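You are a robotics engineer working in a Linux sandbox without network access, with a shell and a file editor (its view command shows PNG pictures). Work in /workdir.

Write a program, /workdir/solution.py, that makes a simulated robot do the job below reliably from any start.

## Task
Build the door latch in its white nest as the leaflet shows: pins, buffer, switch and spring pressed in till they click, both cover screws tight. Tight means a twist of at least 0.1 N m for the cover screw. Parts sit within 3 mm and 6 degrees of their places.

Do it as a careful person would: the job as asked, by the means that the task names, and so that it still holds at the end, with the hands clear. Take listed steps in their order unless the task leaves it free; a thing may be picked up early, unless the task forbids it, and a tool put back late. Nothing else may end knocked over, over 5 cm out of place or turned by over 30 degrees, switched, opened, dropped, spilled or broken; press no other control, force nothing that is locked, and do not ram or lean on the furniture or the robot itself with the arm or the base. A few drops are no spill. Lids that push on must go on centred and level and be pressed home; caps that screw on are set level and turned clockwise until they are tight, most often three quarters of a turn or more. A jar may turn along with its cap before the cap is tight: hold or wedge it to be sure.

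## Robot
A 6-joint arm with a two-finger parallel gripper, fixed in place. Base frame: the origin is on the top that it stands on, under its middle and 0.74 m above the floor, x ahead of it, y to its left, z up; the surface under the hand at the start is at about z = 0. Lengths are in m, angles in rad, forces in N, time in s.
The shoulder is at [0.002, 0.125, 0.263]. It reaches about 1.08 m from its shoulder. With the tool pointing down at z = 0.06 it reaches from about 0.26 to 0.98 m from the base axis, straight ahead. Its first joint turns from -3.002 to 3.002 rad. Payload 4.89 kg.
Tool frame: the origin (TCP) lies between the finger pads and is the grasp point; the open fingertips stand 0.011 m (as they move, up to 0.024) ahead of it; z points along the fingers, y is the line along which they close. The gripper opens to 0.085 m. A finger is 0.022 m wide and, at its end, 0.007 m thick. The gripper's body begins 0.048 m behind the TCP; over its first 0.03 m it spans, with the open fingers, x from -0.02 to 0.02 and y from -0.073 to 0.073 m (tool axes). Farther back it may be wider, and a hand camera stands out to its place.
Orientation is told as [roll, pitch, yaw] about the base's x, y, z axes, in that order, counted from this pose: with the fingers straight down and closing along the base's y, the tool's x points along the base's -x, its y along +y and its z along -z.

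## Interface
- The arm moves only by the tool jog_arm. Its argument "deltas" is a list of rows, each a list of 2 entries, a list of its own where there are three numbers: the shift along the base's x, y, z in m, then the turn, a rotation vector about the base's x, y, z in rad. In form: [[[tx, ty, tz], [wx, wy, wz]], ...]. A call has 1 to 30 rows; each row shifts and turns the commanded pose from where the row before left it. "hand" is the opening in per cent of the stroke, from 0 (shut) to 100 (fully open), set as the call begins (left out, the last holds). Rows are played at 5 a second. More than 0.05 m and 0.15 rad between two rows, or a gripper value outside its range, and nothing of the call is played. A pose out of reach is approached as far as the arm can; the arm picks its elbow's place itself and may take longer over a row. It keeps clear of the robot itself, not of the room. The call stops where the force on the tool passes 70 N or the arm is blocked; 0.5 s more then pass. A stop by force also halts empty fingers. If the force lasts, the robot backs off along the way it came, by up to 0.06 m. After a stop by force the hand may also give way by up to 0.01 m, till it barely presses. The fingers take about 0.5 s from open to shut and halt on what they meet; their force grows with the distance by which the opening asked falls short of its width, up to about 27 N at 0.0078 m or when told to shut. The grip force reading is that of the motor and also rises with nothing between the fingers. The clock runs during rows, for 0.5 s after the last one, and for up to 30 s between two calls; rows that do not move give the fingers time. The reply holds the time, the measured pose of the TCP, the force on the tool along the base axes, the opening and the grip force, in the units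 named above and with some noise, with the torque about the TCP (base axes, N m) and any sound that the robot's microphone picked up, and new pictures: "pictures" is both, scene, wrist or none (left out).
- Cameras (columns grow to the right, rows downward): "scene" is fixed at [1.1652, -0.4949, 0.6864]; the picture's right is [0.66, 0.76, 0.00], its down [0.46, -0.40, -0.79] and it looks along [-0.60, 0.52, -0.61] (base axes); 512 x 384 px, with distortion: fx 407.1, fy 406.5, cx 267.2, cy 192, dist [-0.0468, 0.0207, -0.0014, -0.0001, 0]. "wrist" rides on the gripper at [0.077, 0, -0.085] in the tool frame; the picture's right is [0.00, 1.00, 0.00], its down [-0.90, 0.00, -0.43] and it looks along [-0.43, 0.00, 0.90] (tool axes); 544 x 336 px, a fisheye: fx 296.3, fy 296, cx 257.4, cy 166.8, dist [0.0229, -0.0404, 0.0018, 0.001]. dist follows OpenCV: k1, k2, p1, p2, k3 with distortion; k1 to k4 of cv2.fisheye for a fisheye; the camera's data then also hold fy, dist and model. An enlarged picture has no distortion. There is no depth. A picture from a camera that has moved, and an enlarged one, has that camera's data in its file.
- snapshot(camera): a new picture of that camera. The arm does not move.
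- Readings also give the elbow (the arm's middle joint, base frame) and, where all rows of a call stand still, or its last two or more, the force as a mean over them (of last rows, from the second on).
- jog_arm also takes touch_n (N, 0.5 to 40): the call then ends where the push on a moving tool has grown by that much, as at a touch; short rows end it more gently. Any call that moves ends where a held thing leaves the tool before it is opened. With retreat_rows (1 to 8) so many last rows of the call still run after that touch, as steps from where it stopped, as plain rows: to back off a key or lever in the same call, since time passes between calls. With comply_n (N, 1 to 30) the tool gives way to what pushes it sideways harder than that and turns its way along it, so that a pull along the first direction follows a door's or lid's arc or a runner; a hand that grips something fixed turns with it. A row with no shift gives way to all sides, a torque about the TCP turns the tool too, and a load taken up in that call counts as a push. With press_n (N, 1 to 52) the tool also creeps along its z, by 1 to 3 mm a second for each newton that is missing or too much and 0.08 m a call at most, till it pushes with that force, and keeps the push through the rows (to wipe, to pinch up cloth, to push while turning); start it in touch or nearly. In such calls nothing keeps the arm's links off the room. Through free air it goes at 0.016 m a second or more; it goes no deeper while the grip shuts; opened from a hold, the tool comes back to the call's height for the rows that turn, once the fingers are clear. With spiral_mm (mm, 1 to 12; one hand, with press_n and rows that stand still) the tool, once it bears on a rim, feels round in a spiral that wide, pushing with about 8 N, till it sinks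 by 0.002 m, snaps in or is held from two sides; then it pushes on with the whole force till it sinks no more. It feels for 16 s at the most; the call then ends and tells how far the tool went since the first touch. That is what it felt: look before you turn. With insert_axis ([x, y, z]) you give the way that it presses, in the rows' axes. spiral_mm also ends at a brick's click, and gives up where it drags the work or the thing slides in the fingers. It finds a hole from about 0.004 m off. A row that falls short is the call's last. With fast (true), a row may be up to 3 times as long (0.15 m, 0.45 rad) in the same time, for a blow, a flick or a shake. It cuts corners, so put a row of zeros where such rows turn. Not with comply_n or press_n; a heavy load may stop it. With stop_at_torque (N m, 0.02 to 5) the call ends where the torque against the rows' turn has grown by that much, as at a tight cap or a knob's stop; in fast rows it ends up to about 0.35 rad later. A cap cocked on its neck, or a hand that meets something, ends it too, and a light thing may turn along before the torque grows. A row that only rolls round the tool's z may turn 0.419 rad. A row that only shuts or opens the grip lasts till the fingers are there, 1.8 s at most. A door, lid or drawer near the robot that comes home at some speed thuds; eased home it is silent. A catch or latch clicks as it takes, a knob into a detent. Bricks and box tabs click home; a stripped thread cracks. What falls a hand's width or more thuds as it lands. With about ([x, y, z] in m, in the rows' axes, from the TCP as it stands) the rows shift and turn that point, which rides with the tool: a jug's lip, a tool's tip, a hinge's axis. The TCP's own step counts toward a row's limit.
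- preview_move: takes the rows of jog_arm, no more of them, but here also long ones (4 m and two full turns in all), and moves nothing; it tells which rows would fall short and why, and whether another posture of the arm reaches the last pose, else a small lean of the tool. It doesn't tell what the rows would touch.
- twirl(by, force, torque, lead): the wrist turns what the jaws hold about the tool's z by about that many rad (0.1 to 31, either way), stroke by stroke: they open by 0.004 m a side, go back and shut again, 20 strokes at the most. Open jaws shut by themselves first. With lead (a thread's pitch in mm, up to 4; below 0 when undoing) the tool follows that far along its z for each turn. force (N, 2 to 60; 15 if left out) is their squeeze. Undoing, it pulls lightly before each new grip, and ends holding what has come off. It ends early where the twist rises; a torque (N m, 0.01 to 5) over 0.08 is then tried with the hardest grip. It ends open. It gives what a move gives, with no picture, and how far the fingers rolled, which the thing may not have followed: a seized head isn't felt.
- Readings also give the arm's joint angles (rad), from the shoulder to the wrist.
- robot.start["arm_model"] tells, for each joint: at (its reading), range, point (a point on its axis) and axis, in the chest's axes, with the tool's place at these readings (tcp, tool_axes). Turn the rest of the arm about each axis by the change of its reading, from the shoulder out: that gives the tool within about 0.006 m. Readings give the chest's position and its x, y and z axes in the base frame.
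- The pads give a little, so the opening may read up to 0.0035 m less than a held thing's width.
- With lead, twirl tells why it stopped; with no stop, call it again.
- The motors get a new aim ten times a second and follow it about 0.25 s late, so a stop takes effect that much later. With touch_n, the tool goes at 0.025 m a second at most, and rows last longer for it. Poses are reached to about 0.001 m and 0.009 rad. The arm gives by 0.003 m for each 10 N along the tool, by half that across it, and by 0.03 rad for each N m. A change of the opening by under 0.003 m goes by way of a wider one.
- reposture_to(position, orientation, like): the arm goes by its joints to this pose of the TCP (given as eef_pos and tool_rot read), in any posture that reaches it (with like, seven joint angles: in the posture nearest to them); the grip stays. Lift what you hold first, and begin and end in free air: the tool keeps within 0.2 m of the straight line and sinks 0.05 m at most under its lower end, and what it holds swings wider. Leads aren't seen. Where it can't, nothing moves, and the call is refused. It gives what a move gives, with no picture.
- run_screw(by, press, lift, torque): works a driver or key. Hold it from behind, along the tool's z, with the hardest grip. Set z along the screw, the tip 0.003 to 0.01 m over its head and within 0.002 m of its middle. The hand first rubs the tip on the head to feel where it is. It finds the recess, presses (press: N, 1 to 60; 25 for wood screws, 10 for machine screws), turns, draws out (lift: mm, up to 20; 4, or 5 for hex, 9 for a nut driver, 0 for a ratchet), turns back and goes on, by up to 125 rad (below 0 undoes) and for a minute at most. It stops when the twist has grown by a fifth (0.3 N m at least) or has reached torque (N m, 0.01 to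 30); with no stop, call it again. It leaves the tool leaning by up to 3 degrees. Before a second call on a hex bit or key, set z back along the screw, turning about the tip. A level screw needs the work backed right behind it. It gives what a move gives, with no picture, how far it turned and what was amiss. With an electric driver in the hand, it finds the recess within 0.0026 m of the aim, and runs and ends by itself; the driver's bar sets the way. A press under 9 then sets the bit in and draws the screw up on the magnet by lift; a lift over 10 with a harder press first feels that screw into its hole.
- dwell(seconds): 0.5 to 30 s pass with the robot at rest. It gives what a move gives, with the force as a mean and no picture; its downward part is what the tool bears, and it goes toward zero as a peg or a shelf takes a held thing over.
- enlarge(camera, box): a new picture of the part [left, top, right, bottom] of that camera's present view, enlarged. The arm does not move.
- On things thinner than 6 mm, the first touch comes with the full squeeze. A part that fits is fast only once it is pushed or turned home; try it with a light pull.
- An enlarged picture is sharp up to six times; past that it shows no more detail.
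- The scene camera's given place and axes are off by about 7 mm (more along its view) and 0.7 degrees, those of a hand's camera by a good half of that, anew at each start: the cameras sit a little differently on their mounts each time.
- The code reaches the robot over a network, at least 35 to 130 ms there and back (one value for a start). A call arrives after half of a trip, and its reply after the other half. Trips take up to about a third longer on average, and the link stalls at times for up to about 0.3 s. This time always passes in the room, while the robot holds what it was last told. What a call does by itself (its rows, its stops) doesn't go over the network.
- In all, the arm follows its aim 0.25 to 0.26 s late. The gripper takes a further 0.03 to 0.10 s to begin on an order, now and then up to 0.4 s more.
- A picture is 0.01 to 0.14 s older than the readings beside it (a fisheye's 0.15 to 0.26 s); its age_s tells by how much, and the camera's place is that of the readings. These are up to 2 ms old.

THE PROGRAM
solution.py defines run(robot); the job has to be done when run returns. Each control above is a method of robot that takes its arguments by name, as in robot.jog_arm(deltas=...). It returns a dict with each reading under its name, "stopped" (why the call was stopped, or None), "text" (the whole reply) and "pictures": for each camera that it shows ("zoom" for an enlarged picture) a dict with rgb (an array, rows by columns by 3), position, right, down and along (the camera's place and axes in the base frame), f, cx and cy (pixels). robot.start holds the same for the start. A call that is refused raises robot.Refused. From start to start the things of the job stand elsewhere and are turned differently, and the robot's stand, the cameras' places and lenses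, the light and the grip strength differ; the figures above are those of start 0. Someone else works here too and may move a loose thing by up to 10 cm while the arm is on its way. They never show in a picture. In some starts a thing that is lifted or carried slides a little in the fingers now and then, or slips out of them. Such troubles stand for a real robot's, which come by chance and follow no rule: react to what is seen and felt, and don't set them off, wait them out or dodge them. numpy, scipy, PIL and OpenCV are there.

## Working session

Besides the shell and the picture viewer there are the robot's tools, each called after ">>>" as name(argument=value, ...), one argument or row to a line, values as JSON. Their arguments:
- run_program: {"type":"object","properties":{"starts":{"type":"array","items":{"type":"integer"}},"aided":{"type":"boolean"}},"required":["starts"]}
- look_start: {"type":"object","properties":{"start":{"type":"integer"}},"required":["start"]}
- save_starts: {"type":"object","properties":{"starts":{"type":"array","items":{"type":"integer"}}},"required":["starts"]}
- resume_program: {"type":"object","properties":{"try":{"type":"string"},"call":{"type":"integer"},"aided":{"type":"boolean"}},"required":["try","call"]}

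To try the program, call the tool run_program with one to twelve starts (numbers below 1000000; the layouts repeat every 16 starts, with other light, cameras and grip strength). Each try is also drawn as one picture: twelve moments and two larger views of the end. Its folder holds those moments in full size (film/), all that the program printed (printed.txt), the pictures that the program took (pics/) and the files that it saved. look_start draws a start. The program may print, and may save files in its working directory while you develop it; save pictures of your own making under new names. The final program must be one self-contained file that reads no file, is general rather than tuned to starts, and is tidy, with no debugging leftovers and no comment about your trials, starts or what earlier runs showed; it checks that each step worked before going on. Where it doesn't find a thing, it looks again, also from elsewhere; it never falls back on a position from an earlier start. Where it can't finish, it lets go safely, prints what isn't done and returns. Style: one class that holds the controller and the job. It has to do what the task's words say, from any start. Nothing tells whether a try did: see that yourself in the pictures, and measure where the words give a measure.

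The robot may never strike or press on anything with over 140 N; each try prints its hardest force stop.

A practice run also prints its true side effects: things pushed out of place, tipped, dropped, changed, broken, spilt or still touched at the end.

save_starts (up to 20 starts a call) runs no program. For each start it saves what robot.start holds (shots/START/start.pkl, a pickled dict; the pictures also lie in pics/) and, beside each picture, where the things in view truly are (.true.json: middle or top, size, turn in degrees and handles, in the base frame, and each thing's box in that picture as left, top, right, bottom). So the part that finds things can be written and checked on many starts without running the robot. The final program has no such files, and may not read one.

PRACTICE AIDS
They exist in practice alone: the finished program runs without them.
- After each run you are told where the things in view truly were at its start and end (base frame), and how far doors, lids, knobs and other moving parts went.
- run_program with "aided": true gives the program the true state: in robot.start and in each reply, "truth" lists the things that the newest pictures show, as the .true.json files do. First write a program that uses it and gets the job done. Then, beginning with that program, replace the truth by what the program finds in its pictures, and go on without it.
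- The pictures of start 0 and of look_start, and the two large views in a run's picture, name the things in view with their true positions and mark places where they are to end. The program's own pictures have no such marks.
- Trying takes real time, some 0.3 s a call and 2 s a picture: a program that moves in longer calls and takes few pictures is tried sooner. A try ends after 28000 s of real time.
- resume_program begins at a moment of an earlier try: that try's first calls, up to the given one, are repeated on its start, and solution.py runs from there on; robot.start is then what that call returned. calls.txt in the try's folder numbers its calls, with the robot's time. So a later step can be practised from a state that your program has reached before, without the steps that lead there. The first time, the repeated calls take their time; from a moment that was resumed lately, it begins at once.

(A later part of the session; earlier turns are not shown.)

```bash
cd /workdir; sed -n 760,1090p src/ctrl.py
```

```text
                       for spin in spun(np.eye(4), 4 if shape.round else 1)]
            plan = self.plan(part, targets, options)
            if plan:
                if self.pick(part, plan):
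                    self.set_down([plan.target])
                return
        raise Unfinished(f"the {part.kind} cannot be gripped where it lies")

    # ----- building -----

    def lower(self, step, target):
        """Carries the held part over its place and presses it down gently; True if its guide has taken it."""
        for _ in range(3):
            if not self.travel(self.carrying(target, step.entry + 14)):
                return False
            self.look_at_hold()
            if abs(self.width - self.held.width) > 2.5 or angle_between((self.tool @ self.held.where)[:3, 2], UP) > 0.25:
                return False
            tolerance = 0.4 if step.kind in SMALL else 0.9
            if self.move(self.carrying(target, step.entry + 2.5), (tolerance, tolerance, 1.2)):
                self.press(step.push, 3 + int(step.entry / 3))
                if not self.clicked and self.height_over(target) > step.taken:
                    self.press(7, 3, spiral_mm=2.5)
                if self.clicked or self.height_over(target) < step.taken:
                    return True
            self.rise(step.entry + 14 - self.height_over(target))
        return False

    def free_turn(self, target):
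        """The longest clockwise turn that the hand is free to give the held thing: its first pose and its angle."""
        obstacles = self.obstacles(near=target[:3, 3])
        boxes = hand_boxes(self.held.width, self.held.width + self.held.spare)
        spins = [target @ spin for spin in spun(np.eye(4), 24)][::-1]
        free = [self.clearance(self.carrying(spin, 0), boxes, obstacles) > 0.4 for spin in spins]
        runs = [list(itertools.takewhile(lambda k: free[k % 24], range(first, first + 19))) for first in range(24)]
        run = max(runs, key=len) or [23]
        return spins[run[0]], np.radians(15) * (len(run) - 1)

    def helix(self, start, angle, step, lead=0.0):
        """The tool's poses as the held thing turns clockwise about its own foot, and sinks by `lead` in a turn."""
        foot = (start @ self.held.where)[:3, 3]
        return [shifted(turned(start, -part * UP, foot), -part / (2 * np.pi) * lead * UP)
                for part in np.linspace(0, angle, int(abs(angle) / step) + 2)[1:]]

    def press_home(self, part, step):
        """Presses on a part with the fingertips; gives how far it stands above its place."""
        self.opening = step.straddle
        boxes = hand_boxes(step.straddle, step.straddle)
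        top = apply(part.where, step.top) + tip_reach(step.straddle) * UP
        obstacles = self.obstacles(part, top)
        tool = max((shifted(spin, top) for spin in spun(FINGERS_DOWN, 24)),
                   key=lambda tool: min(self.clearance(tool, boxes, obstacles), 3) - np.linalg.norm(rotvec(tool @ inv(self.tool))) / 9)
        if not self.travel(shifted(tool, 32 * UP)):
            return np.inf
        self.move(shifted(tool, 14 * UP))
        self.feel(shifted(tool, -3 * UP), 4)
        self.press(15 if step.clicks else 6, 6)
        excess = self.tool[2, 3] - tool[2, 3]
        self.rise()
        return excess

    def inspect(self, kind, target, heights):
        """Looks for a part on its guide, at about these heights over its place; gives its pose, or None."""
        shape, others = self.shapes[kind], [(thing.shape, thing.where) for thing in self.built]
        guesses = [shifted(target, height * UP) @ flat(0, 0, 0, turn)
                   for height in heights for turn in ((0,) if shape.round else (0, 0.1, -0.1))]
        views = [self.look(apply(target, shape.hull), 10)]
        while True:
            fits = [fit(shape, where, views, (0.5, 0.5, 1, 0.02, 0.02, 1e-3 if shape.round else 0.06), others=others)
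                    for where in guesses]
            found = max(fits, key=lambda item: item.agreement + 0.04 * (item is fits[0]))
            off = inv(target) @ found.where
            seen = found.agreement > 0.5 and np.linalg.norm(off[:2, 3]) < 2.5
            if seen and abs(heading(off[:3, 0])) < 0.04 or len(views) == 3 or not self.go_to_see(
                    apply(target, shape.middle), 175 + shape.radius, (0.35, 0.1), avoid=views):
                return found.where if seen else None
            views.append(self.look(apply(target, shape.hull), 10))

    def sits(self, step, target, home):
        """Checks a part that has been let go at its place, and presses it home unless it is known to be there."""
        part = self.thing(step.kind, target)
        for presses in range(3):
            where = self.inspect(step.kind, target, (0,) if home else np.arange(0, step.taken + 4, 2))
            if where is None and not (step.clicks and self.clicked):
                return False
            self.lost = target if where is None else where
            turn = 0 if part.shape.round else heading((inv(target) @ self.lost)[:3, 0])
            if abs(turn) > np.radians(5) and not self.clicked:
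                return False
            if home or step.kind == "screw":
                part.where, self.lost = target @ flat(0, 0, 0, turn), None
                self.built.append(part)
                return True
            home = presses < 2 and (abs(self.press_home(part, step)) < (0.7 if step.clicks else 1.2) or self.clicked)
        return False

    def set_in(self, step, target):
        """Sets the held part into its place and makes sure that it sits; True if it does."""
        self.clicked = False
        target, span = self.free_turn(target) if step.kind == "screw" else (target, 0)
        try:
            if not self.lower(step, target):
                self.put_aside()
                return False
            if span:
                self.jog(self.helix(self.tool, span, 0.145), 2, press_n=3, insert_axis=DOWN)
            elif step.clicks and step.kind != "switch" and not self.clicked:
                self.press(10)
            home = self.clicked if step.clicks else self.height_over(target) < 1
            self.release()
        except Slipped:
            self.rise()
            if np.linalg.norm((self.lost - target)[:2, 3]) > 8:
                return False
            home = self.clicked
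        return self.sits(step, shifted(target, -span / (2 * np.pi) * PITCH * UP), home)

    def install(self, step):
        """Does one step of the leaflet, and begins it again wherever the part gets away."""
        seat = self.fixed["nest"].where @ flat(0, 0, NEST_TOP) @ step.seat
        if step.kind == "lever":
            seat[:3, :3] = self.built[-1].where[:3, :3]
        options = switch_holds() if step.kind == "switch" else [hold for hold in holds(step.kind) if hold.tool[2, 2] < 0]
        self.failures = []
        for _ in range(12):
            part = self.find(step.kind)
            plan = self.plan(part, [seat @ spin for spin in spun(np.eye(4), 24 if part.shape.round else 1)], options, step.short)
            try:
                if plan is None:
                    self.restage(part)
                elif self.pick(part, plan):
                    if self.set_in(step, plan.target):
                        return
                    self.failures.append(plan.target @ plan.hold.tool)
            except Slipped:
                self.rise()
        raise Unfinished(f"the {step.kind} would not go in")

    # ----- the screwdriver -----

    def fit_block(self, views, centre):
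        """The best fit of the screwdriver's block near a point."""
        block, driver, fits = self.shapes["block"], self.shapes["driver"], []
        for _, where in match(block, spun(np.eye(4), 120)[:60], views, centre, 75, 2, BLOCK_TOP)[:4]:
            standing = views[-1].tool @ self.held.where if self.held else where @ flat(0, 0, TIP_IN_BLOCK)
            fits.append(fit(block, where, views, (4, 4, 1e-3, 1e-5, 1e-5, 0.05), (5, 4, 3, 2, 1.5, 1, 1),
                            others=[(driver, standing)]))
        return max(fits, key=lambda item: item.agreement)

    def find_block(self):
        """Finds the screwdriver's block from close by; True if it did."""
        for _ in range(1 if self.held else 3):
            stand, views = self.fixed.get("tool"), []
            for aside in ((170, -170) if self.held else (0, 0)) if stand else ():
                if self.go_to_see(apply(stand.where, (0, 0, 60)), 380, (0.6, 0.4, 0.8), avoid=views, aside=aside):
                    views.append(self.look(apply(stand.where, self.shapes["block"].hull), 40))
            found = views and self.fit_block(views, stand.where[:3, 3])
            if found and found.agreement > 0.55:
                stand.where = found.where
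                return True
            if not self.held:
                scene = make_view(self.robot.snapshot(camera="scene")["pictures"]["scene"])
                self.find_furniture(self.overview(WHOLE_TABLE) + [scene])
        return False

    def take_driver(self):
        """Draws the screwdriver out of its block."""
        for _ in range(4):
            if not self.find_block():
                raise Unfinished("the screwdriver was not found")
            rest = self.fixed["tool"].where @ flat(0, 0, TIP_IN_BLOCK)
            obstacles = self.obstacles(self.fixed["tool"], rest[:3, 3])
            cost, hold = min(((hold.cost + sum(self.hazard(shifted(rest, height * UP) @ hold.tool, hand_boxes(42, 66), obstacles)
                                               for height in (0, 72)), hold) for hold in driver_holds()), key=lambda item: item[0])
            if cost == np.inf:
                break
            self.opening = hold.width + 22
            grasp = rest @ hold.tool
            with contextlib.suppress(Slipped):
                if self.travel(shifted(grasp, 70 * UP)) and self.close_on("driver", grasp, hold):
                    self.held.spare = 20
                    self.jog(self.line(self.tool, shifted(self.tool, 70 * UP), 9), 2)
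                    self.rise(15)
                    self.fixed["tool"].shape = self.shapes["block"]
                    return
            self.rise(70)
        raise Unfinished("the screwdriver could not be taken")

    def return_driver(self):
        """Stands the screwdriver in its block again."""
        for attempt in range(4):
            if attempt:
                self.find_block()
            block = self.fixed["tool"].where @ flat(0, 0, TIP_IN_BLOCK)
            rest = max((block @ spin for spin in spun(np.eye(4), 2)), key=lambda where: where[:3, 0] @ self.held.origin[:3, 0])
            if not self.travel(self.raised(self.carrying(rest, BLOCK_TOP + 15), 0)):
                continue
            self.look_at_hold()
            self.move(self.carrying(rest, BLOCK_TOP), (1, 1, 2))
            stands = not self.feel(self.carrying(rest, -6), 5, 5)
            if self.height_over(rest) > 20:
                self.press(7, 3, spiral_mm=6)
                stands = not self.feel(self.carrying(rest, -6), 5, 5)
            if stands and -3.5 < self.height_over(rest) < 20:
                self.release()
                self.rise(30)
                self.fixed["tool"].shape = self.shapes["tool"]
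                return
            self.rise(BLOCK_TOP + 15 - self.height_over(rest))
        raise Unfinished("the screwdriver would not go back into its block")

    def gauge_tip(self, spot):
        """Finds where the bit's tip is, by a touch on a flat place and a look."""
        if not self.travel(self.carrying(spot, 30)):
            raise Unfinished("the screwdriver could not be brought to the latch")
        self.look_at_hold()
        self.feel(self.carrying(spot, -12), 3)
        self.press(5, 3)
        self.held.where = inv(self.tool) @ shifted(self.tool @ self.held.where, -self.height_over(spot) * UP)
        self.rise(24)
        self.look_at_hold(gauged=True)

    def twist(self):
        """The torque, in N m, with which the screw holds against the bit."""
        lever = (self.tool @ self.held.where - self.tool)[:3, 3] / 1000
        return self.reply["torque"][2] - np.cross(lever, self.force)[2]

    def swept(self, first):
        """How far the held thing has turned clockwise from a pose."""
        return (0.3 - heading((inv(first) @ self.tool @ self.held.where)[:3, 0])) % (2 * np.pi) - 0.3

    def engage(self, first, level):
        """Sets the bit into the screw's recess, where its tip should come to `level`; gives the height that it has."""
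        for attempt in range(4):
            self.move(self.carrying(first, level + RECESS + 2.5), (0.7, 0.7, 1.5))
            self.press(7, 4)
            if attempt % 2 and self.height_over(first) > level + 1.4:
                self.press(7, 3, spiral_mm=2.5)
            height = self.height_over(first)
            if height < level + 1.4:
                break
            self.rise(22)
            self.look_at_hold()
        return height

    def stroke(self, first, span):
        """Turns the screw that the bit bears on till `span` past its first pose; True once it is tight."""
        if self.jog(self.helix(self.tool, span, 0.3, PITCH), fast=True, stop_at_torque=0.1):
            return False
        for _ in range(int((span + 0.1 - self.swept(first)) / 0.14)):
            self.jog(self.helix(self.tool, 0.14, 0.145), 3, press_n=12, insert_axis=DOWN)
            if self.twist() > TIGHT:
                return True
        return False

    def drive(self, screw):
        """Runs a screw down with the bit, stroke by stroke of the wrist, till it is tight with its head on the cover."""
        latch = self.fixed["nest"].where @ flat(0, 0, NEST_TOP)
        head = flat(*screw.where[:2, 3], latch[2, 3] + HEAD_TOP)
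        inward = 16 * unit((latch - head)[:3, 3] @ latch[:3, 0] * latch[:3, 0])
        level = apply(screw.where, (0, 0, 16))[2] - head[2, 3] - RECESS
        for _ in range(7):
            if self.sagging():
                self.return_driver()
                self.take_driver()
            first, span = self.free_turn(head)
            span = (span + 0.01) // (np.pi / 2) * np.pi / 2
            if not span:
                break
            self.gauge_tip(shifted(first, inward + (COVER_TOP - HEAD_TOP) * UP))
            for count in range(int(60 / span)):
                height = self.engage(first, level)
                if not max(level - 1.4 if count else -9, -RECESS - 1.2) < height < level + 1.4:
                    level += (height > level and not count) * 1.0
                    break
                level = max(height - span / (2 * np.pi) * PITCH, -RECESS)
                tight = self.stroke(first, span)
                if tight and height < 2 - RECESS:
                    screw.where = shifted(head, -16 * UP)
                    self.rise(30)
                    return
                if tight or self.sagging():
                    break
                lifted = shifted(self.tool, 8 * UP)
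                self.jog([lifted] * 2 + self.helix(lifted, -self.swept(first), 0.4), 1, fast=True)
            self.rise(30)
        raise Unfinished("a screw could not be tightened")

    def sagging(self):
        """Whether the screwdriver has slid so far in the fingers that it should be gripped anew."""
        return (self.held.where - self.held.meant)[2, 3] > 16

    def tighten_screws(self):
        self.take_driver()
        try:
            for screw in self.built[-2:]:
                self.drive(screw)
            self.return_driver()
        except Slipped:
            raise Unfinished("the screwdriver slipped out of the hand") from None

    # ----- the job -----

    def finish(self):
        """Puts away whatever is in the hand and draws the arm clear."""
        with contextlib.suppress(Slipped):
            if self.held and self.held.kind == "driver":
                self.rise()
                self.return_driver()
            elif self.held:
                self.put_aside()
        self.rise(60)

    def build(self):
        jobs = [("finding the parts", self.survey),
                *[(f"setting in the {step.kind}", functools.partial(self.install, step)) for step in STEPS],
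                ("tightening the screws", self.tighten_screws), ("clearing away", self.finish)]
        while jobs:
            try:
                jobs[0][1]()
            except (Unfinished, self.robot.Refused) as trouble:
                print(f"Stopped, as {trouble}. Not done: {', '.join(name for name, _ in jobs)}.")
                with contextlib.suppress(Unfinished, self.robot.Refused):
                    self.finish()
                return
            jobs.pop(0)
        print("The latch is built and both screws are tight.")
```

```bash
cd /workdir; cat src/parts.py; cat tmp/dry.py; cat tmp/u5.py
```

```text
from vision import *

# ---------------------------------------------------------------------------
# The kit.  Each part's frame is parallel to the latch's when the part is in place.
# ---------------------------------------------------------------------------

NEST_TOP = 20
PLATE = 3.9
DOWELS = ((-52, -28), (52, -30))
PIVOTS = ((-26, -8), (28, 10))
POSTS = ((-52, 28), (52, 28))
TRAY_TOP, BUSH_TOP, BLOCK_TOP = 14, 26, 70
COVER_TOP, HEAD_TOP, THREAD, PITCH, RECESS = 25.8, 30, 6, 1, 2.4
TIP_IN_BLOCK = 6
TRAY_HOLES = ((-64, 23, 4.4), (-64, -23, 4.4), (-20, 23, 3.6), (-20, -23, 3.6), (36, -23, 3.6))
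BUSHES = ((24, 23), (62, 23))
LEAFLET_UP = pose(turn=np.full(3, 2 * np.pi / 3 / np.sqrt(3)))
BUFFER_HOLE, SWITCH_HOLE, SPRING_HOLE = (0, 17), (-28, 23), (50, -14)


def kit_shapes():
    stub = [(1.9, 0), (2.7, 0.8), (2.7, 3.75)]
    plate = [(-65, -36), (-59, -42), (-14, -42), (-7, -31), (-7, -4), (0, 0), (7, -4), (7, -36), (12, -42),
             (59, -42), (65, -36), (65, 36), (59, 42), (-59, 42), (-65, 36)]
    holes = ([(*p, 4.15) for p in DOWELS] + [(*p, 3.95) for p in PIVOTS]
             + [(*p, 3.1) for p in (BUFFER_HOLE, SWITCH_HOLE, SPRING_HOLE)])
    cover = [(-61, 33), (-58, 36), (58, 36), (61, 33), (61, 19), (40, -1), (20, -1), (12, 3), (-8, 3),
             (-17, -18), (-36, -18), (-61, 19)]
    claw = [(2, 15.8), (33, 15.8), (37.8, 11.8), (37.8, 5.2), (20, 5.2), (16.7, -1), (20, -7.2), (40.3, -7.2),
            (40.3, -14.8), (38.2, -16.8), (2, -16.8)] + ring(0, 0, 14.8, 250, 110, 11)
    pawl = [(-11.7, -4), (-11.6, -36.9), (-19.4, -36.9), (-19.4, -41), (-16.5, -44.6), (-3, -44.6), (0, -42),
            (0, -15.7)] + ring(0, 0, 10.8, -36, 160, 14)
    lever = [(-3.4, 9.3), (1.6, 9.6), (49.1, -15.4), (53.9, -20.3), (51.9, -28.2), (44, -31), (3.9, -12.9),
             (-1.1, -28.9), (-8.1, -30.8), (-12, -27.8), (-9.9, 0), (-8.1, 5.7)]
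    pad = [(-11, -38), (11, -38)] + ring(7, -4, 4, 0, 90, 5) + ring(-7, -4, 4, 90, 180, 5)
    backing = [(0, -6), (12, -6), (14, -10), (14, -38), (18, -43), (31, -46), (62, -92), (0, -92)]
    links = [(0, -39), (13, -39), (14, -92), (0, -92)]

    def tabs(x):
        return [piece for side in (-1, 1) for piece in (
            block(*sorted((side * x, side * (x + 22))), -11.7, 11.7, 0, 3.5),
            lathe(side * (x + 12), 0, [(4.7, 3.5), (4.7, 6.5)]))]

    return {
        "nest": solid(block(-78, 78, -55, 55, 0, 17.8), block(-75, 75, -52, 52, 0, NEST_TOP, seen=False), *tabs(78),
                      *[lathe(*p, [(3.95, NEST_TOP), (3.95, 26.7), (2, 29.6)]) for p in DOWELS], spacing=1.5),
        "tray": solid(block(-84, 84, -44, 44, 0, TRAY_TOP, TRAY_HOLES), *tabs(84),
                      *[lathe(*p, [(4.5, TRAY_TOP), (4.5, BUSH_TOP)], 3.2) for p in BUSHES], spacing=1.5),
        "tool": solid(block(-52.5, 52.5, -35, 35, 0, BLOCK_TOP), block(-21, 21, -21, 21, 100, 226),
                      block(-16, 16, -32, 32, BLOCK_TOP, 114, seen=False), spacing=4),
        "block": solid(block(-52.5, 52.5, -35, 35, 0, BLOCK_TOP, [(0, 0, 5.3)]), spacing=2),
        "driver": solid(lathe(0, 0, [(0.5, 0), (2.7, 4), (2.7, 13), (3.4, 13.5), (3.4, 45)]),
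                        block(-21.3, 21.3, -13, 13, 124.3, 189.5), block(-20.5, 20.5, -20.5, 20.5, 110, 220, seen=False),
                        block(-4.5, 4.5, -31.5, 31.5, 98, 106, seen=False), spacing=1.5),
        "finger": solid(block(0, 6.8, -38, 0, -11, 11), prism(backing, -8, 8), prism(links, -18, 18), spacing=3),
        "stand": solid(block(-150, 150, -300, 130, 0, 100), lathe(60, 0, [(76, 100), (60, 330)]), spacing=6),
        "leaflet": solid(prism([(-96.5, 0), (96.5, 0), (38.5, 265)], -210, 210), spacing=5),
        "frame": solid(prism(plate, 0, PLATE, holes), block(-34, 34, 38.6, 42, PLATE, 20.1),
                       *[lathe(*p, [(6.5, PLATE), (6.5, 23)], 3.25) for p in POSTS],
                       *[lathe(*p, [(4, PLATE), (4, 5), (2.8, 5.8)]) for p in ((-13, -20), (22, -25))], spacing=1.3),
        "pin": solid(lathe(0, 0, [(2.8, 0), (3.8, 1), (3.8, 3.7), (7, 3.7), (7, 5.7), (5, 5.7), (5, 20.6),
                                  (3.55, 22.4), (3.55, 26.3), (2, 29.2)]), spacing=0.6),
        "buffer": solid(lathe(0, 0, stub + [(7.5, 3.75), (7.5, 15.75), (6, 17.75)]), spacing=0.6),
        "switch": solid(lathe(0, 0, stub), block(-10.75, 10.75, -4.75, 4.75, 3.8, 16.4),
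                        block(-1.8, 3.8, -11.7, -4.75, 7.9, 13.4),
                        *[block(x - 1.4, x + 1.4, 4.75, 8.9, 8.7, 9.5) for x in (-7, 0, 7)], spacing=0.7),
        "spring": solid(lathe(0, 0, stub), block(-4.8, 4.8, -5.8, 5.8, 4.1, 15.8),
                        block(-21.4, -19.3, -5.8, 5.8, 4, 16), block(-19.3, -4.8, -4, 4, 6.3, 14.3, seen=False),
                        spacing=0.7),
        "claw": solid(prism(claw, 0, 9.85, [(0, 0, 5.35)]), lathe(0, 0, [(9, 9.85), (9, 16.1)], 5.35)),
        "pawl": solid(prism(pawl, 0, 9.85, [(0, 0, 5.45)]), lathe(-5.9, -24, [(2.5, 9.85), (2.5, 14.7), (1.2, 15.9)])),
        "lever": solid(prism(lever, 0, 5.75, [(0, 0, 5.35), (-6, -24, 3.1)]),
                       lathe(46, -23.2, [(6, 5.75), (6, 18.7), (5.3, 19.6)])),
        "cover": solid(prism(cover, 0, 2.8, [(*p, 3.6) for p in POSTS] + [(*p, 4) for p in PIVOTS]),
                       block(-19.8, 11.8, 14.3, 19.8, 2.8, 16.6), spacing=1.3),
        "screw": solid(lathe(0, 0, [(2.2, 0), (2.9, 0.8), (2.9, 12), (5.5, 12), (5.5, 14.5), (4.2, 16)]), spacing=0.5),
    }


def grip(point, angles, width, cost=0.0, foot=None):
    """A way to hold a part: a point just under the top of the gripped faces and the headings of the closing line.

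    `foot` is the height at which the same faces can be held from below."""
    return Bag(point=point, angles=np.radians(angles), width=width, cost=cost, foot=foot)


ALONG_X, ALONG_Y, ALL_ROUND = (0, 180), (90, 270), range(0, 360, 20)
GRIPS = {
    "frame": [grip((0, 40.3, 14.5), ALONG_Y, 3.4)] + [grip((*p, 20), ALL_ROUND, 13, 12) for p in POSTS],
    "pin": [grip((0, 0, 18), (90,), 10)],
    "buffer": [grip((0, 0, 13.5), (90,), 15, foot=6.5)],
    "switch": [grip((1, -3.5, 11.3), ALONG_Y, 16.5, 3), grip((0, 0, 12.5), ALONG_X, 21.5, foot=7)],
    "spring": [grip((0, 0, 14), ALONG_Y, 11.6, foot=7), grip((-8.3, 0, 13.5), ALONG_X, 26.2, 6, foot=7)],
    "claw": [grip((0, 0, 15.3), ALL_ROUND, 18), grip((12, -0.5, 7.5), ALONG_Y, 32.6, 2, foot=2.5)],
    "pawl": [grip((0, 0, 7.5), (-20, -12, 160, 168), 21.6, foot=2.5), grip((-5.8, -26, 7.5), ALONG_X, 11.6, 1, foot=2.5),
             grip((-5.9, -24, 13.5), ALL_ROUND, 5, 6)],
    "lever": [grip((24, -12.1, 4), (64, 244), 17.4, foot=2), grip((46, -23.2, 16), ALL_ROUND, 12, 6)],
    "cover": [grip((-4, 17.05, 14), ALONG_Y, 5.5), grip((-4, 17.05, 14), ALONG_X, 31.6, 6)],
    "screw": [grip((0, 0, 14.5), (90,), 11), grip((0, 0, 7), (90,), 5.8, 15, foot=4)],
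}
HUES = {"pawl": (0.22, 0.75), "lever": (-0.5, -0.46), "switch": (0.85, 0.03), "spring": (-0.48, 0.27),
        "tray": (0.12, 0.19), "block": (0.28, 0.34), "tool": (1.07, 0.09)}
FACES = {"frame": PLATE, "cover": 2.8, "claw": 9.85, "pawl": 9.85, "lever": 5.75}
SHANKS = {"pin": (3.8, 3.7), "buffer": (2.7, 3.75), "screw": (2.9, 12)}
SMALL = ("switch", "spring", "buffer", "pin", "screw")


def step(kind, place, entry, taken, top, straddle=0.0, clicks=False, yaw=0.0, push=6.0, short=0.0):
    """A step of the leaflet: a part and its place on the frame.

    `entry` above that place it first meets its guide, and below `taken` the guide has it.  It is lowered
    with the force `push`; the fingers must have room round it down to `short` above its place.
    `top` is where the fingertips, `straddle` apart, can press on it."""
    return Bag(kind=kind, seat=flat(*place, np.radians(yaw)), entry=entry, taken=taken, top=top, straddle=straddle,
               clicks=clicks, push=push, short=short)


STEPS = [
    step("frame", (0, 0, 0), 9.6, 4.5, (0, 12, PLATE), push=4),
    *[step("pin", (*pivot, 0.2), 3.7, 2.4, (0, 0, 29.2), clicks=True) for pivot in PIVOTS],
    step("buffer", (*BUFFER_HOLE, 0.2), 3.7, 2.4, (0, 0, 17.75), clicks=True),
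    step("switch", (*SWITCH_HOLE, 0.2), 3.7, 2.7, (0, 0, 16.4), clicks=True, short=12),
    step("spring", (*SPRING_HOLE, 0.2), 3.7, 2.4, (0, 0, 15.8), clicks=True),
    step("claw", (*PIVOTS[0], 6), 23.4, 8, (0, 0, 16.1), 13, push=4, short=5),
    step("pawl", (*PIVOTS[1], 6), 23.4, 7.5, (0, 0, 9.85), 13, yaw=-1, push=4, short=6.5),
    step("lever", (*PIVOTS[1], 16), 13.4, 3.5, (0, 0, 5.75), 13, push=4),
    step("cover", (0, 0, 23), 6.4, 2.5, (-4, 17, 16.6), push=4),
    *[step("screw", (*post, 14 + THREAD), 5.8, 1.5, (0, 0, 16), push=4) for post in POSTS],
]

# ---------------------------------------------------------------------------
# The hand.
# ---------------------------------------------------------------------------

FINGERS_DOWN = np.diag([-1.0, 1.0, -1.0, 1.0])
STROKE = 85.0
POLE = np.array([[-88.0, -176.0, 0.0, 25.0]])  # x, y, z and radius of the pole on the robot's stand


def tip_reach(opening):
    """How far the fingertips stand ahead of the tool's origin."""
    return np.sqrt(57.5 ** 2 - (opening / 2 - 5.5) ** 2) - 33.3


def hand_boxes(inner, outer):
    """Boxes (low, high, margin) round the hand's half at y > 0 while it opens from inner to outer."""
    tip = tip_reach(inner)
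    return [(np.array(low, float), np.array(high, float), margin) for low, high, margin in (
        ((-11, inner / 2, -30), (11, outer / 2 + 7, tip), 0),
        ((-7.5, inner / 2, -30), (7.5, outer / 2 + 14, tip - 4.5), 0),
        ((-14, inner / 2, -48), (14, outer / 2 + 40, tip - 34), 1),
        ((-20, 0, -80), (20, 73, -48), 2),
        ((-42, 0, -200), (42, 62, -78), 2),
        ((20, 0, -115), (100, 26, -68), 2))]


def hold_at(point, angle, width, pitch, depth, side=0.0, cost=0.0, spare=4.5, slack=2.5):
    """The tool's pose, in a thing's frame, with its fingertips `depth` past a point and `side` beside it.

    The fingers should shut to within `slack` of the width, and open by `spare` to let go."""
    tail = pose(turn=(0, pitch, 0)) @ FINGERS_DOWN @ pose((side, 0, depth - tip_reach(width)))
    return Bag(tool=flat(*point, angle - np.pi / 2) @ tail, width=width, cost=cost, spare=spare, slack=slack)


@functools.cache
def holds(kind):
    """All the ways to hold a part by a pair of its faces, the best first."""
    found = []
    for grip, pitch, depth, side in itertools.product(
            GRIPS[kind], np.radians((0, 10, -10, 20, -20, 30, -30, 45, -45, 60, -60, 75, -75, 90, -90)),
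            (9, 7, 5, 4, 3, 2, 1.2, 0.5), (0, 4, -4, 8, -8)):
        cost = grip.cost + 8 * abs(pitch) + 4 * np.exp(-depth / 2.5) + (side / 6) ** 2 - depth / 20
        for angle in grip.angles:
            found.append(hold_at(grip.point, angle, grip.width, pitch, depth, side, cost))
            if grip.foot:
                found.append(hold_at((*grip.point[:2], grip.foot), angle, grip.width, pitch + np.pi, depth, side, cost + 20))
    return sorted(found, key=lambda hold: hold.cost)


def rough_holds(part):
    """Pinches of a part just as it lies, whatever faces they meet; the narrow and deep ones first."""
    centre, cloud = apply(part.where, part.shape.centre), apply(part.where, part.shape.cloud)
    found = []
    for angle, pitch, depth, side in itertools.product(
            np.radians(range(0, 360, 15)), np.radians((0, 20, -20, 40, 60)), (6, 3, 0, -3), (0, 8, -8)):
        tips = hold_at(centre, angle, 0, pitch, depth + tip_reach(0), side).tool
        met = apply(inv(tips), cloud)
        met = met[(np.abs(met[:, 0]) < 11.5) & (met[:, 2] < 0.5)]
        if len(met) > 9 and np.ptp(met[:, 1]) < 70 and met[:, 2].min() < -3:
            width, middle = np.ptp(met[:, 1]), centre + (met[:, 1].min() + met[:, 1].max()) / 2 * tips[:3, 1]
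            cost = width / 3 + 4 * abs(pitch) + (side / 6) ** 2 - depth / 2
            found.append(hold_at(middle, angle, width, pitch, depth, side, cost, 9, width))
            found[-1].tool = inv(part.where) @ found[-1].tool
    return sorted(found, key=lambda hold: hold.cost)


def switch_holds():
    """The holds that fit between the switch's neighbours: the front halves of its ends between the pads' corners."""
    return [hold_at((0, 0, 11.2), angle, 21.5, 0, 0, side, spare=3.2) for angle, side in ((0, -11), (np.pi, 11))]


def driver_holds():
    """The ways to hold the screwdriver from behind; best are those from which the camera sees the bit."""
    return sorted((hold_at((0, 0, 192), angle, width, pitch, 22, cost=cost + 20 * abs(pitch) + (pitch < 0))
                   for angles, width, cost in ((ALONG_Y, 42, 0), (ALONG_X, 45, 6)) for angle in np.radians(angles)
                   for pitch in np.radians(range(-36, 37, 4))), key=lambda hold: hold.cost)
import sys,time; sys.path.insert(0,'/workdir/tmp')
from rep import *
RUNS={0:'034_start0',1:'035_start1',3:'034_start3',4:'036_start20',5:'035_start5',6:'034_start6',7:'036_start23',8:'036_start24',9:'036_start25',10:'035_start10',11:'036_start27',12:'034_start12',13:'036_start29',14:'036_start30',15:'036_start31'}
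def topple(sh,w):
    down=-w[2,:3]
    h=lambda d:((sh.hull-sh.centre)@unit(d)).max()
    for it in range(400):
        n=min([unit(down+0.01*np.array(e)) for e in itertools.product((-1,0,1),repeat=3)],key=h)
        if h(n)>h(down)-1e-6: break
        down=n
    ax=np.cross(w[:3,:3]@down,-UP); w=turned(w,unit(ax)*angle_between(w[:3,:3]@down,-UP),apply(w,sh.centre))
    return shifted(w,(0,0,-apply(w,sh.hull)[:,2].min()))
deg=lambda v:f'{np.degrees(angle_between(v,UP)):.0f}'
class Dry(LatchBuilder):
    def jog(s,goals,settle=0,**k):
        for g in goals:
            a=s.posture(g)
            if a is None or min(a.reach,a.play)<-1: s.log.append('LIMIT'+('' if a is None else f'({a.reach:.0f},{a.play:.0f})')); break
        if goals: s.tool=goals[-1]
        s.width=s.held.width if s.held else s.opening
        return True
    def travel(s,goal):
        r=LatchBuilder.travel(s,goal)
        if not r: s.log.append('noway:'+sys._getframe(1).f_code.co_name)
        return r
    def look(s,*a,**k): return Bag(cam=s.tool@s.mount)
    def find(s,kind):
        part=[t for t in s.loose if t.kind==kind][0]; V=[]; c=apply(part.where,part.shape.middle)
        for _ in range(2):
            if s.go_to_see(c,175+part.shape.radius,avoid=V): V.append(s.look())
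        if len(V)<2: s.log.append('NOVIEW')
        return part
    def best_fit(s,kind,poses,*a,**k): return s.thing(kind,poses[0])
    def look_at_hold(s,**k): return 1
    def close_on(s,kind,grasp,hold):
        s.tool=grasp; s.width=hold.width
        s.log.append(f'{kind}[p{deg(-grasp[:3,2])}{"+-"[int(kind=="driver" and grasp[2,0]>0)]} w{hold.width:.0f} c{hold.cost:.0f}]')
        s.held=Bag(kind=kind,shape=s.shapes[kind],where=inv(hold.tool),width=hold.width,spare=hold.spare,origin=grasp@inv(hold.tool),meant=inv(hold.tool)); return True
    def lower(s,step,target):
        if not s.travel(s.carrying(target,step.entry+14)): return False
        s.jog([s.carrying(target,0)]); s.clicked=step.clicks and step.kind!='switch'; return True
    def inspect(s,kind,target,h): return target
    def press(s,*a,**k): s.clicked=True
    def set_down(s,targets):
        kind=s.held.kind
        LatchBuilder.set_down(s,targets)
        w=topple(s.shapes[kind],s.lost); s.log.append(f't{deg(s.lost[:3,2])}->{deg(w[:3,2])}'); s.lost=None
        s.loose.insert(0,s.thing(kind,w))
    def find_block(s):
        V=[]; st=s.fixed['tool']
        for aside in (170,-170) if s.held else (0,0):
            if s.go_to_see(apply(st.where,(0,0,60)),380,(0.6,0.4,0.8),avoid=V,aside=aside): V.append(s.look())
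        if len(V)<2: s.log.append(f'blockviews{len(V)}')
        return True
    def drive(s,screw):
        head=flat(*screw.where[:2,3],NEST_TOP+HEAD_TOP)
        first,span=s.free_turn(head); s.log.append(f'span{span:.1f}')
        s.travel(s.carrying(first,30)); s.jog([s.carrying(first,0)]); s.jog(s.helix(s.tool,span,0.3)); s.rise(30)
    def return_driver(s):
        s.find_block()
        rest=s.held.origin
        s.travel(s.raised(s.carrying(rest,BLOCK_TOP+15),0)); s.jog(s.line(s.tool,s.carrying(rest,0))); s.release(); s.rise(30)
_c={}
def make(layout,rng=None):
    run=RUNS[layout]
    if run not in _c:
        L=rl(run); T={}
        for v in L['views']:
            if v['n']<=32:
                for t in v['truth'] or []: T.setdefault((t['name'],tuple(np.round(t['centre'],2))),t)
        _c[run]=(L['start'],L['marks'][min(L['marks'])] if L['marks'] else L['state'],T,Dry(Fake(L['start'])))
    start,S,T,b=_c[run]
    b.note(start); b.log=[]; b.held=None; b.lost=None; b.opening=85; b.mount=S['mount']; b.failures=[]
    b.fixed={k:b.thing(k,w) for k,w in S['fixed'].items()}; b.built=[]; b.loose=[]
    sh=[t for t in T.values() if t['name'].endswith('shaft')]; dr=[t for t in T.values() if t['name'].endswith('driver')]
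    if sh: b.fixed['tool'].where=flat(*np.array(sh[0]['pivot'][:2])*1000,0,np.radians(dr[0]['yaw']))
    for t in T.values():
        kind=t['name'].split()[-1]
        if kind in GRIPS:
            rest=min(b.rests[kind],key=lambda r:abs(np.degrees(angle_between(r[:3,2],UP))-t['tilt'])) if t['tilt']>3 else np.eye(4)
            w=flat(0,0,0,np.radians(t['yaw']))@rest; sh=b.shapes[kind]
            w=shifted(w,(np.array(t['centre'])*1000-apply(w,sh.middle))*(1,1,0)+(0,0,t['foot_top_z'][0]*1000*(t['tilt']<3)))
            b.loose.append(b.thing(kind,w))
    return b
if __name__=='__main__':
    for layout in map(int,sys.argv[1].split(',')):
        b=make(layout); t0=time.process_time(); n=len(b.loose)
        try:
            for step in STEPS:
                if any(t.kind==step.kind for t in b.loose): b.install(step)
                else: b.log.append('(no '+step.kind+')'); b.built.append(b.thing(step.kind,b.fixed['nest'].where@flat(0,0,NEST_TOP)@step.seat))
            b.tighten_screws()
        except Unfinished as e: b.log.append('UNFINISHED '+str(e))
        print(layout,n,' '.join(b.log),f'{time.process_time()-t0:.0f}s',flush=True)
import sys; sys.path.insert(0,'/workdir/tmp')
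from rep import *
def why(b,tool,boxes,ob):
    arm=b.posture(tool)
    if arm is None: return 'noreach'
    out=[f'reach {arm.reach:.0f} play {arm.play:.0f}']
    for k,(low,high,m) in enumerate(boxes):
        pts=ob.fine if k<2 else ob.rough
        local=pts.copy(); local[:,:3]=(pts[:,:3]-tool[:3,3])@tool[:3,:3]; local[:,1]=abs(local[:,1])
        out.append(f'{box_gap(local,low,high)-m:.1f}')
    out+=['L']+[f'{line_gap(ob.tall,a,c)-r:.0f}/{min(a[2],c[2])-LOW_THINGS-r:.0f}' for a,c,r in arm.links]
    return ' '.join(out)
if __name__=='__main__':
  for run,mark in (('036_start24',27),('036_start27',25),('036_start23',27)):
    b,L=restore(run,mark)
    print(run,{k:(t.where[:3,3].round(),np.degrees(heading(t.where[:3,0])).round()) for k,t in b.fixed.items()})
    print(world(b))
    part=[t for t in b.loose if t.kind=='frame'][0]
    seat=b.fixed['nest'].where@flat(0,0,NEST_TOP)
    for ang in (90,270):
        for pitch in (0,10,-10,20,-20,30,-30):
            h=hold_at((0,40.3,14.2),np.radians(ang),3.4,np.radians(pitch),7)
            print(ang,pitch,'pick',why(b,part.where@h.tool,hand_boxes(3.4,12.4),b.obstacles(part,part.where[:3,3])),'| place',why(b,seat@h.tool,hand_boxes(3.4,8),b.obstacles(part,seat[:3,3])))
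```

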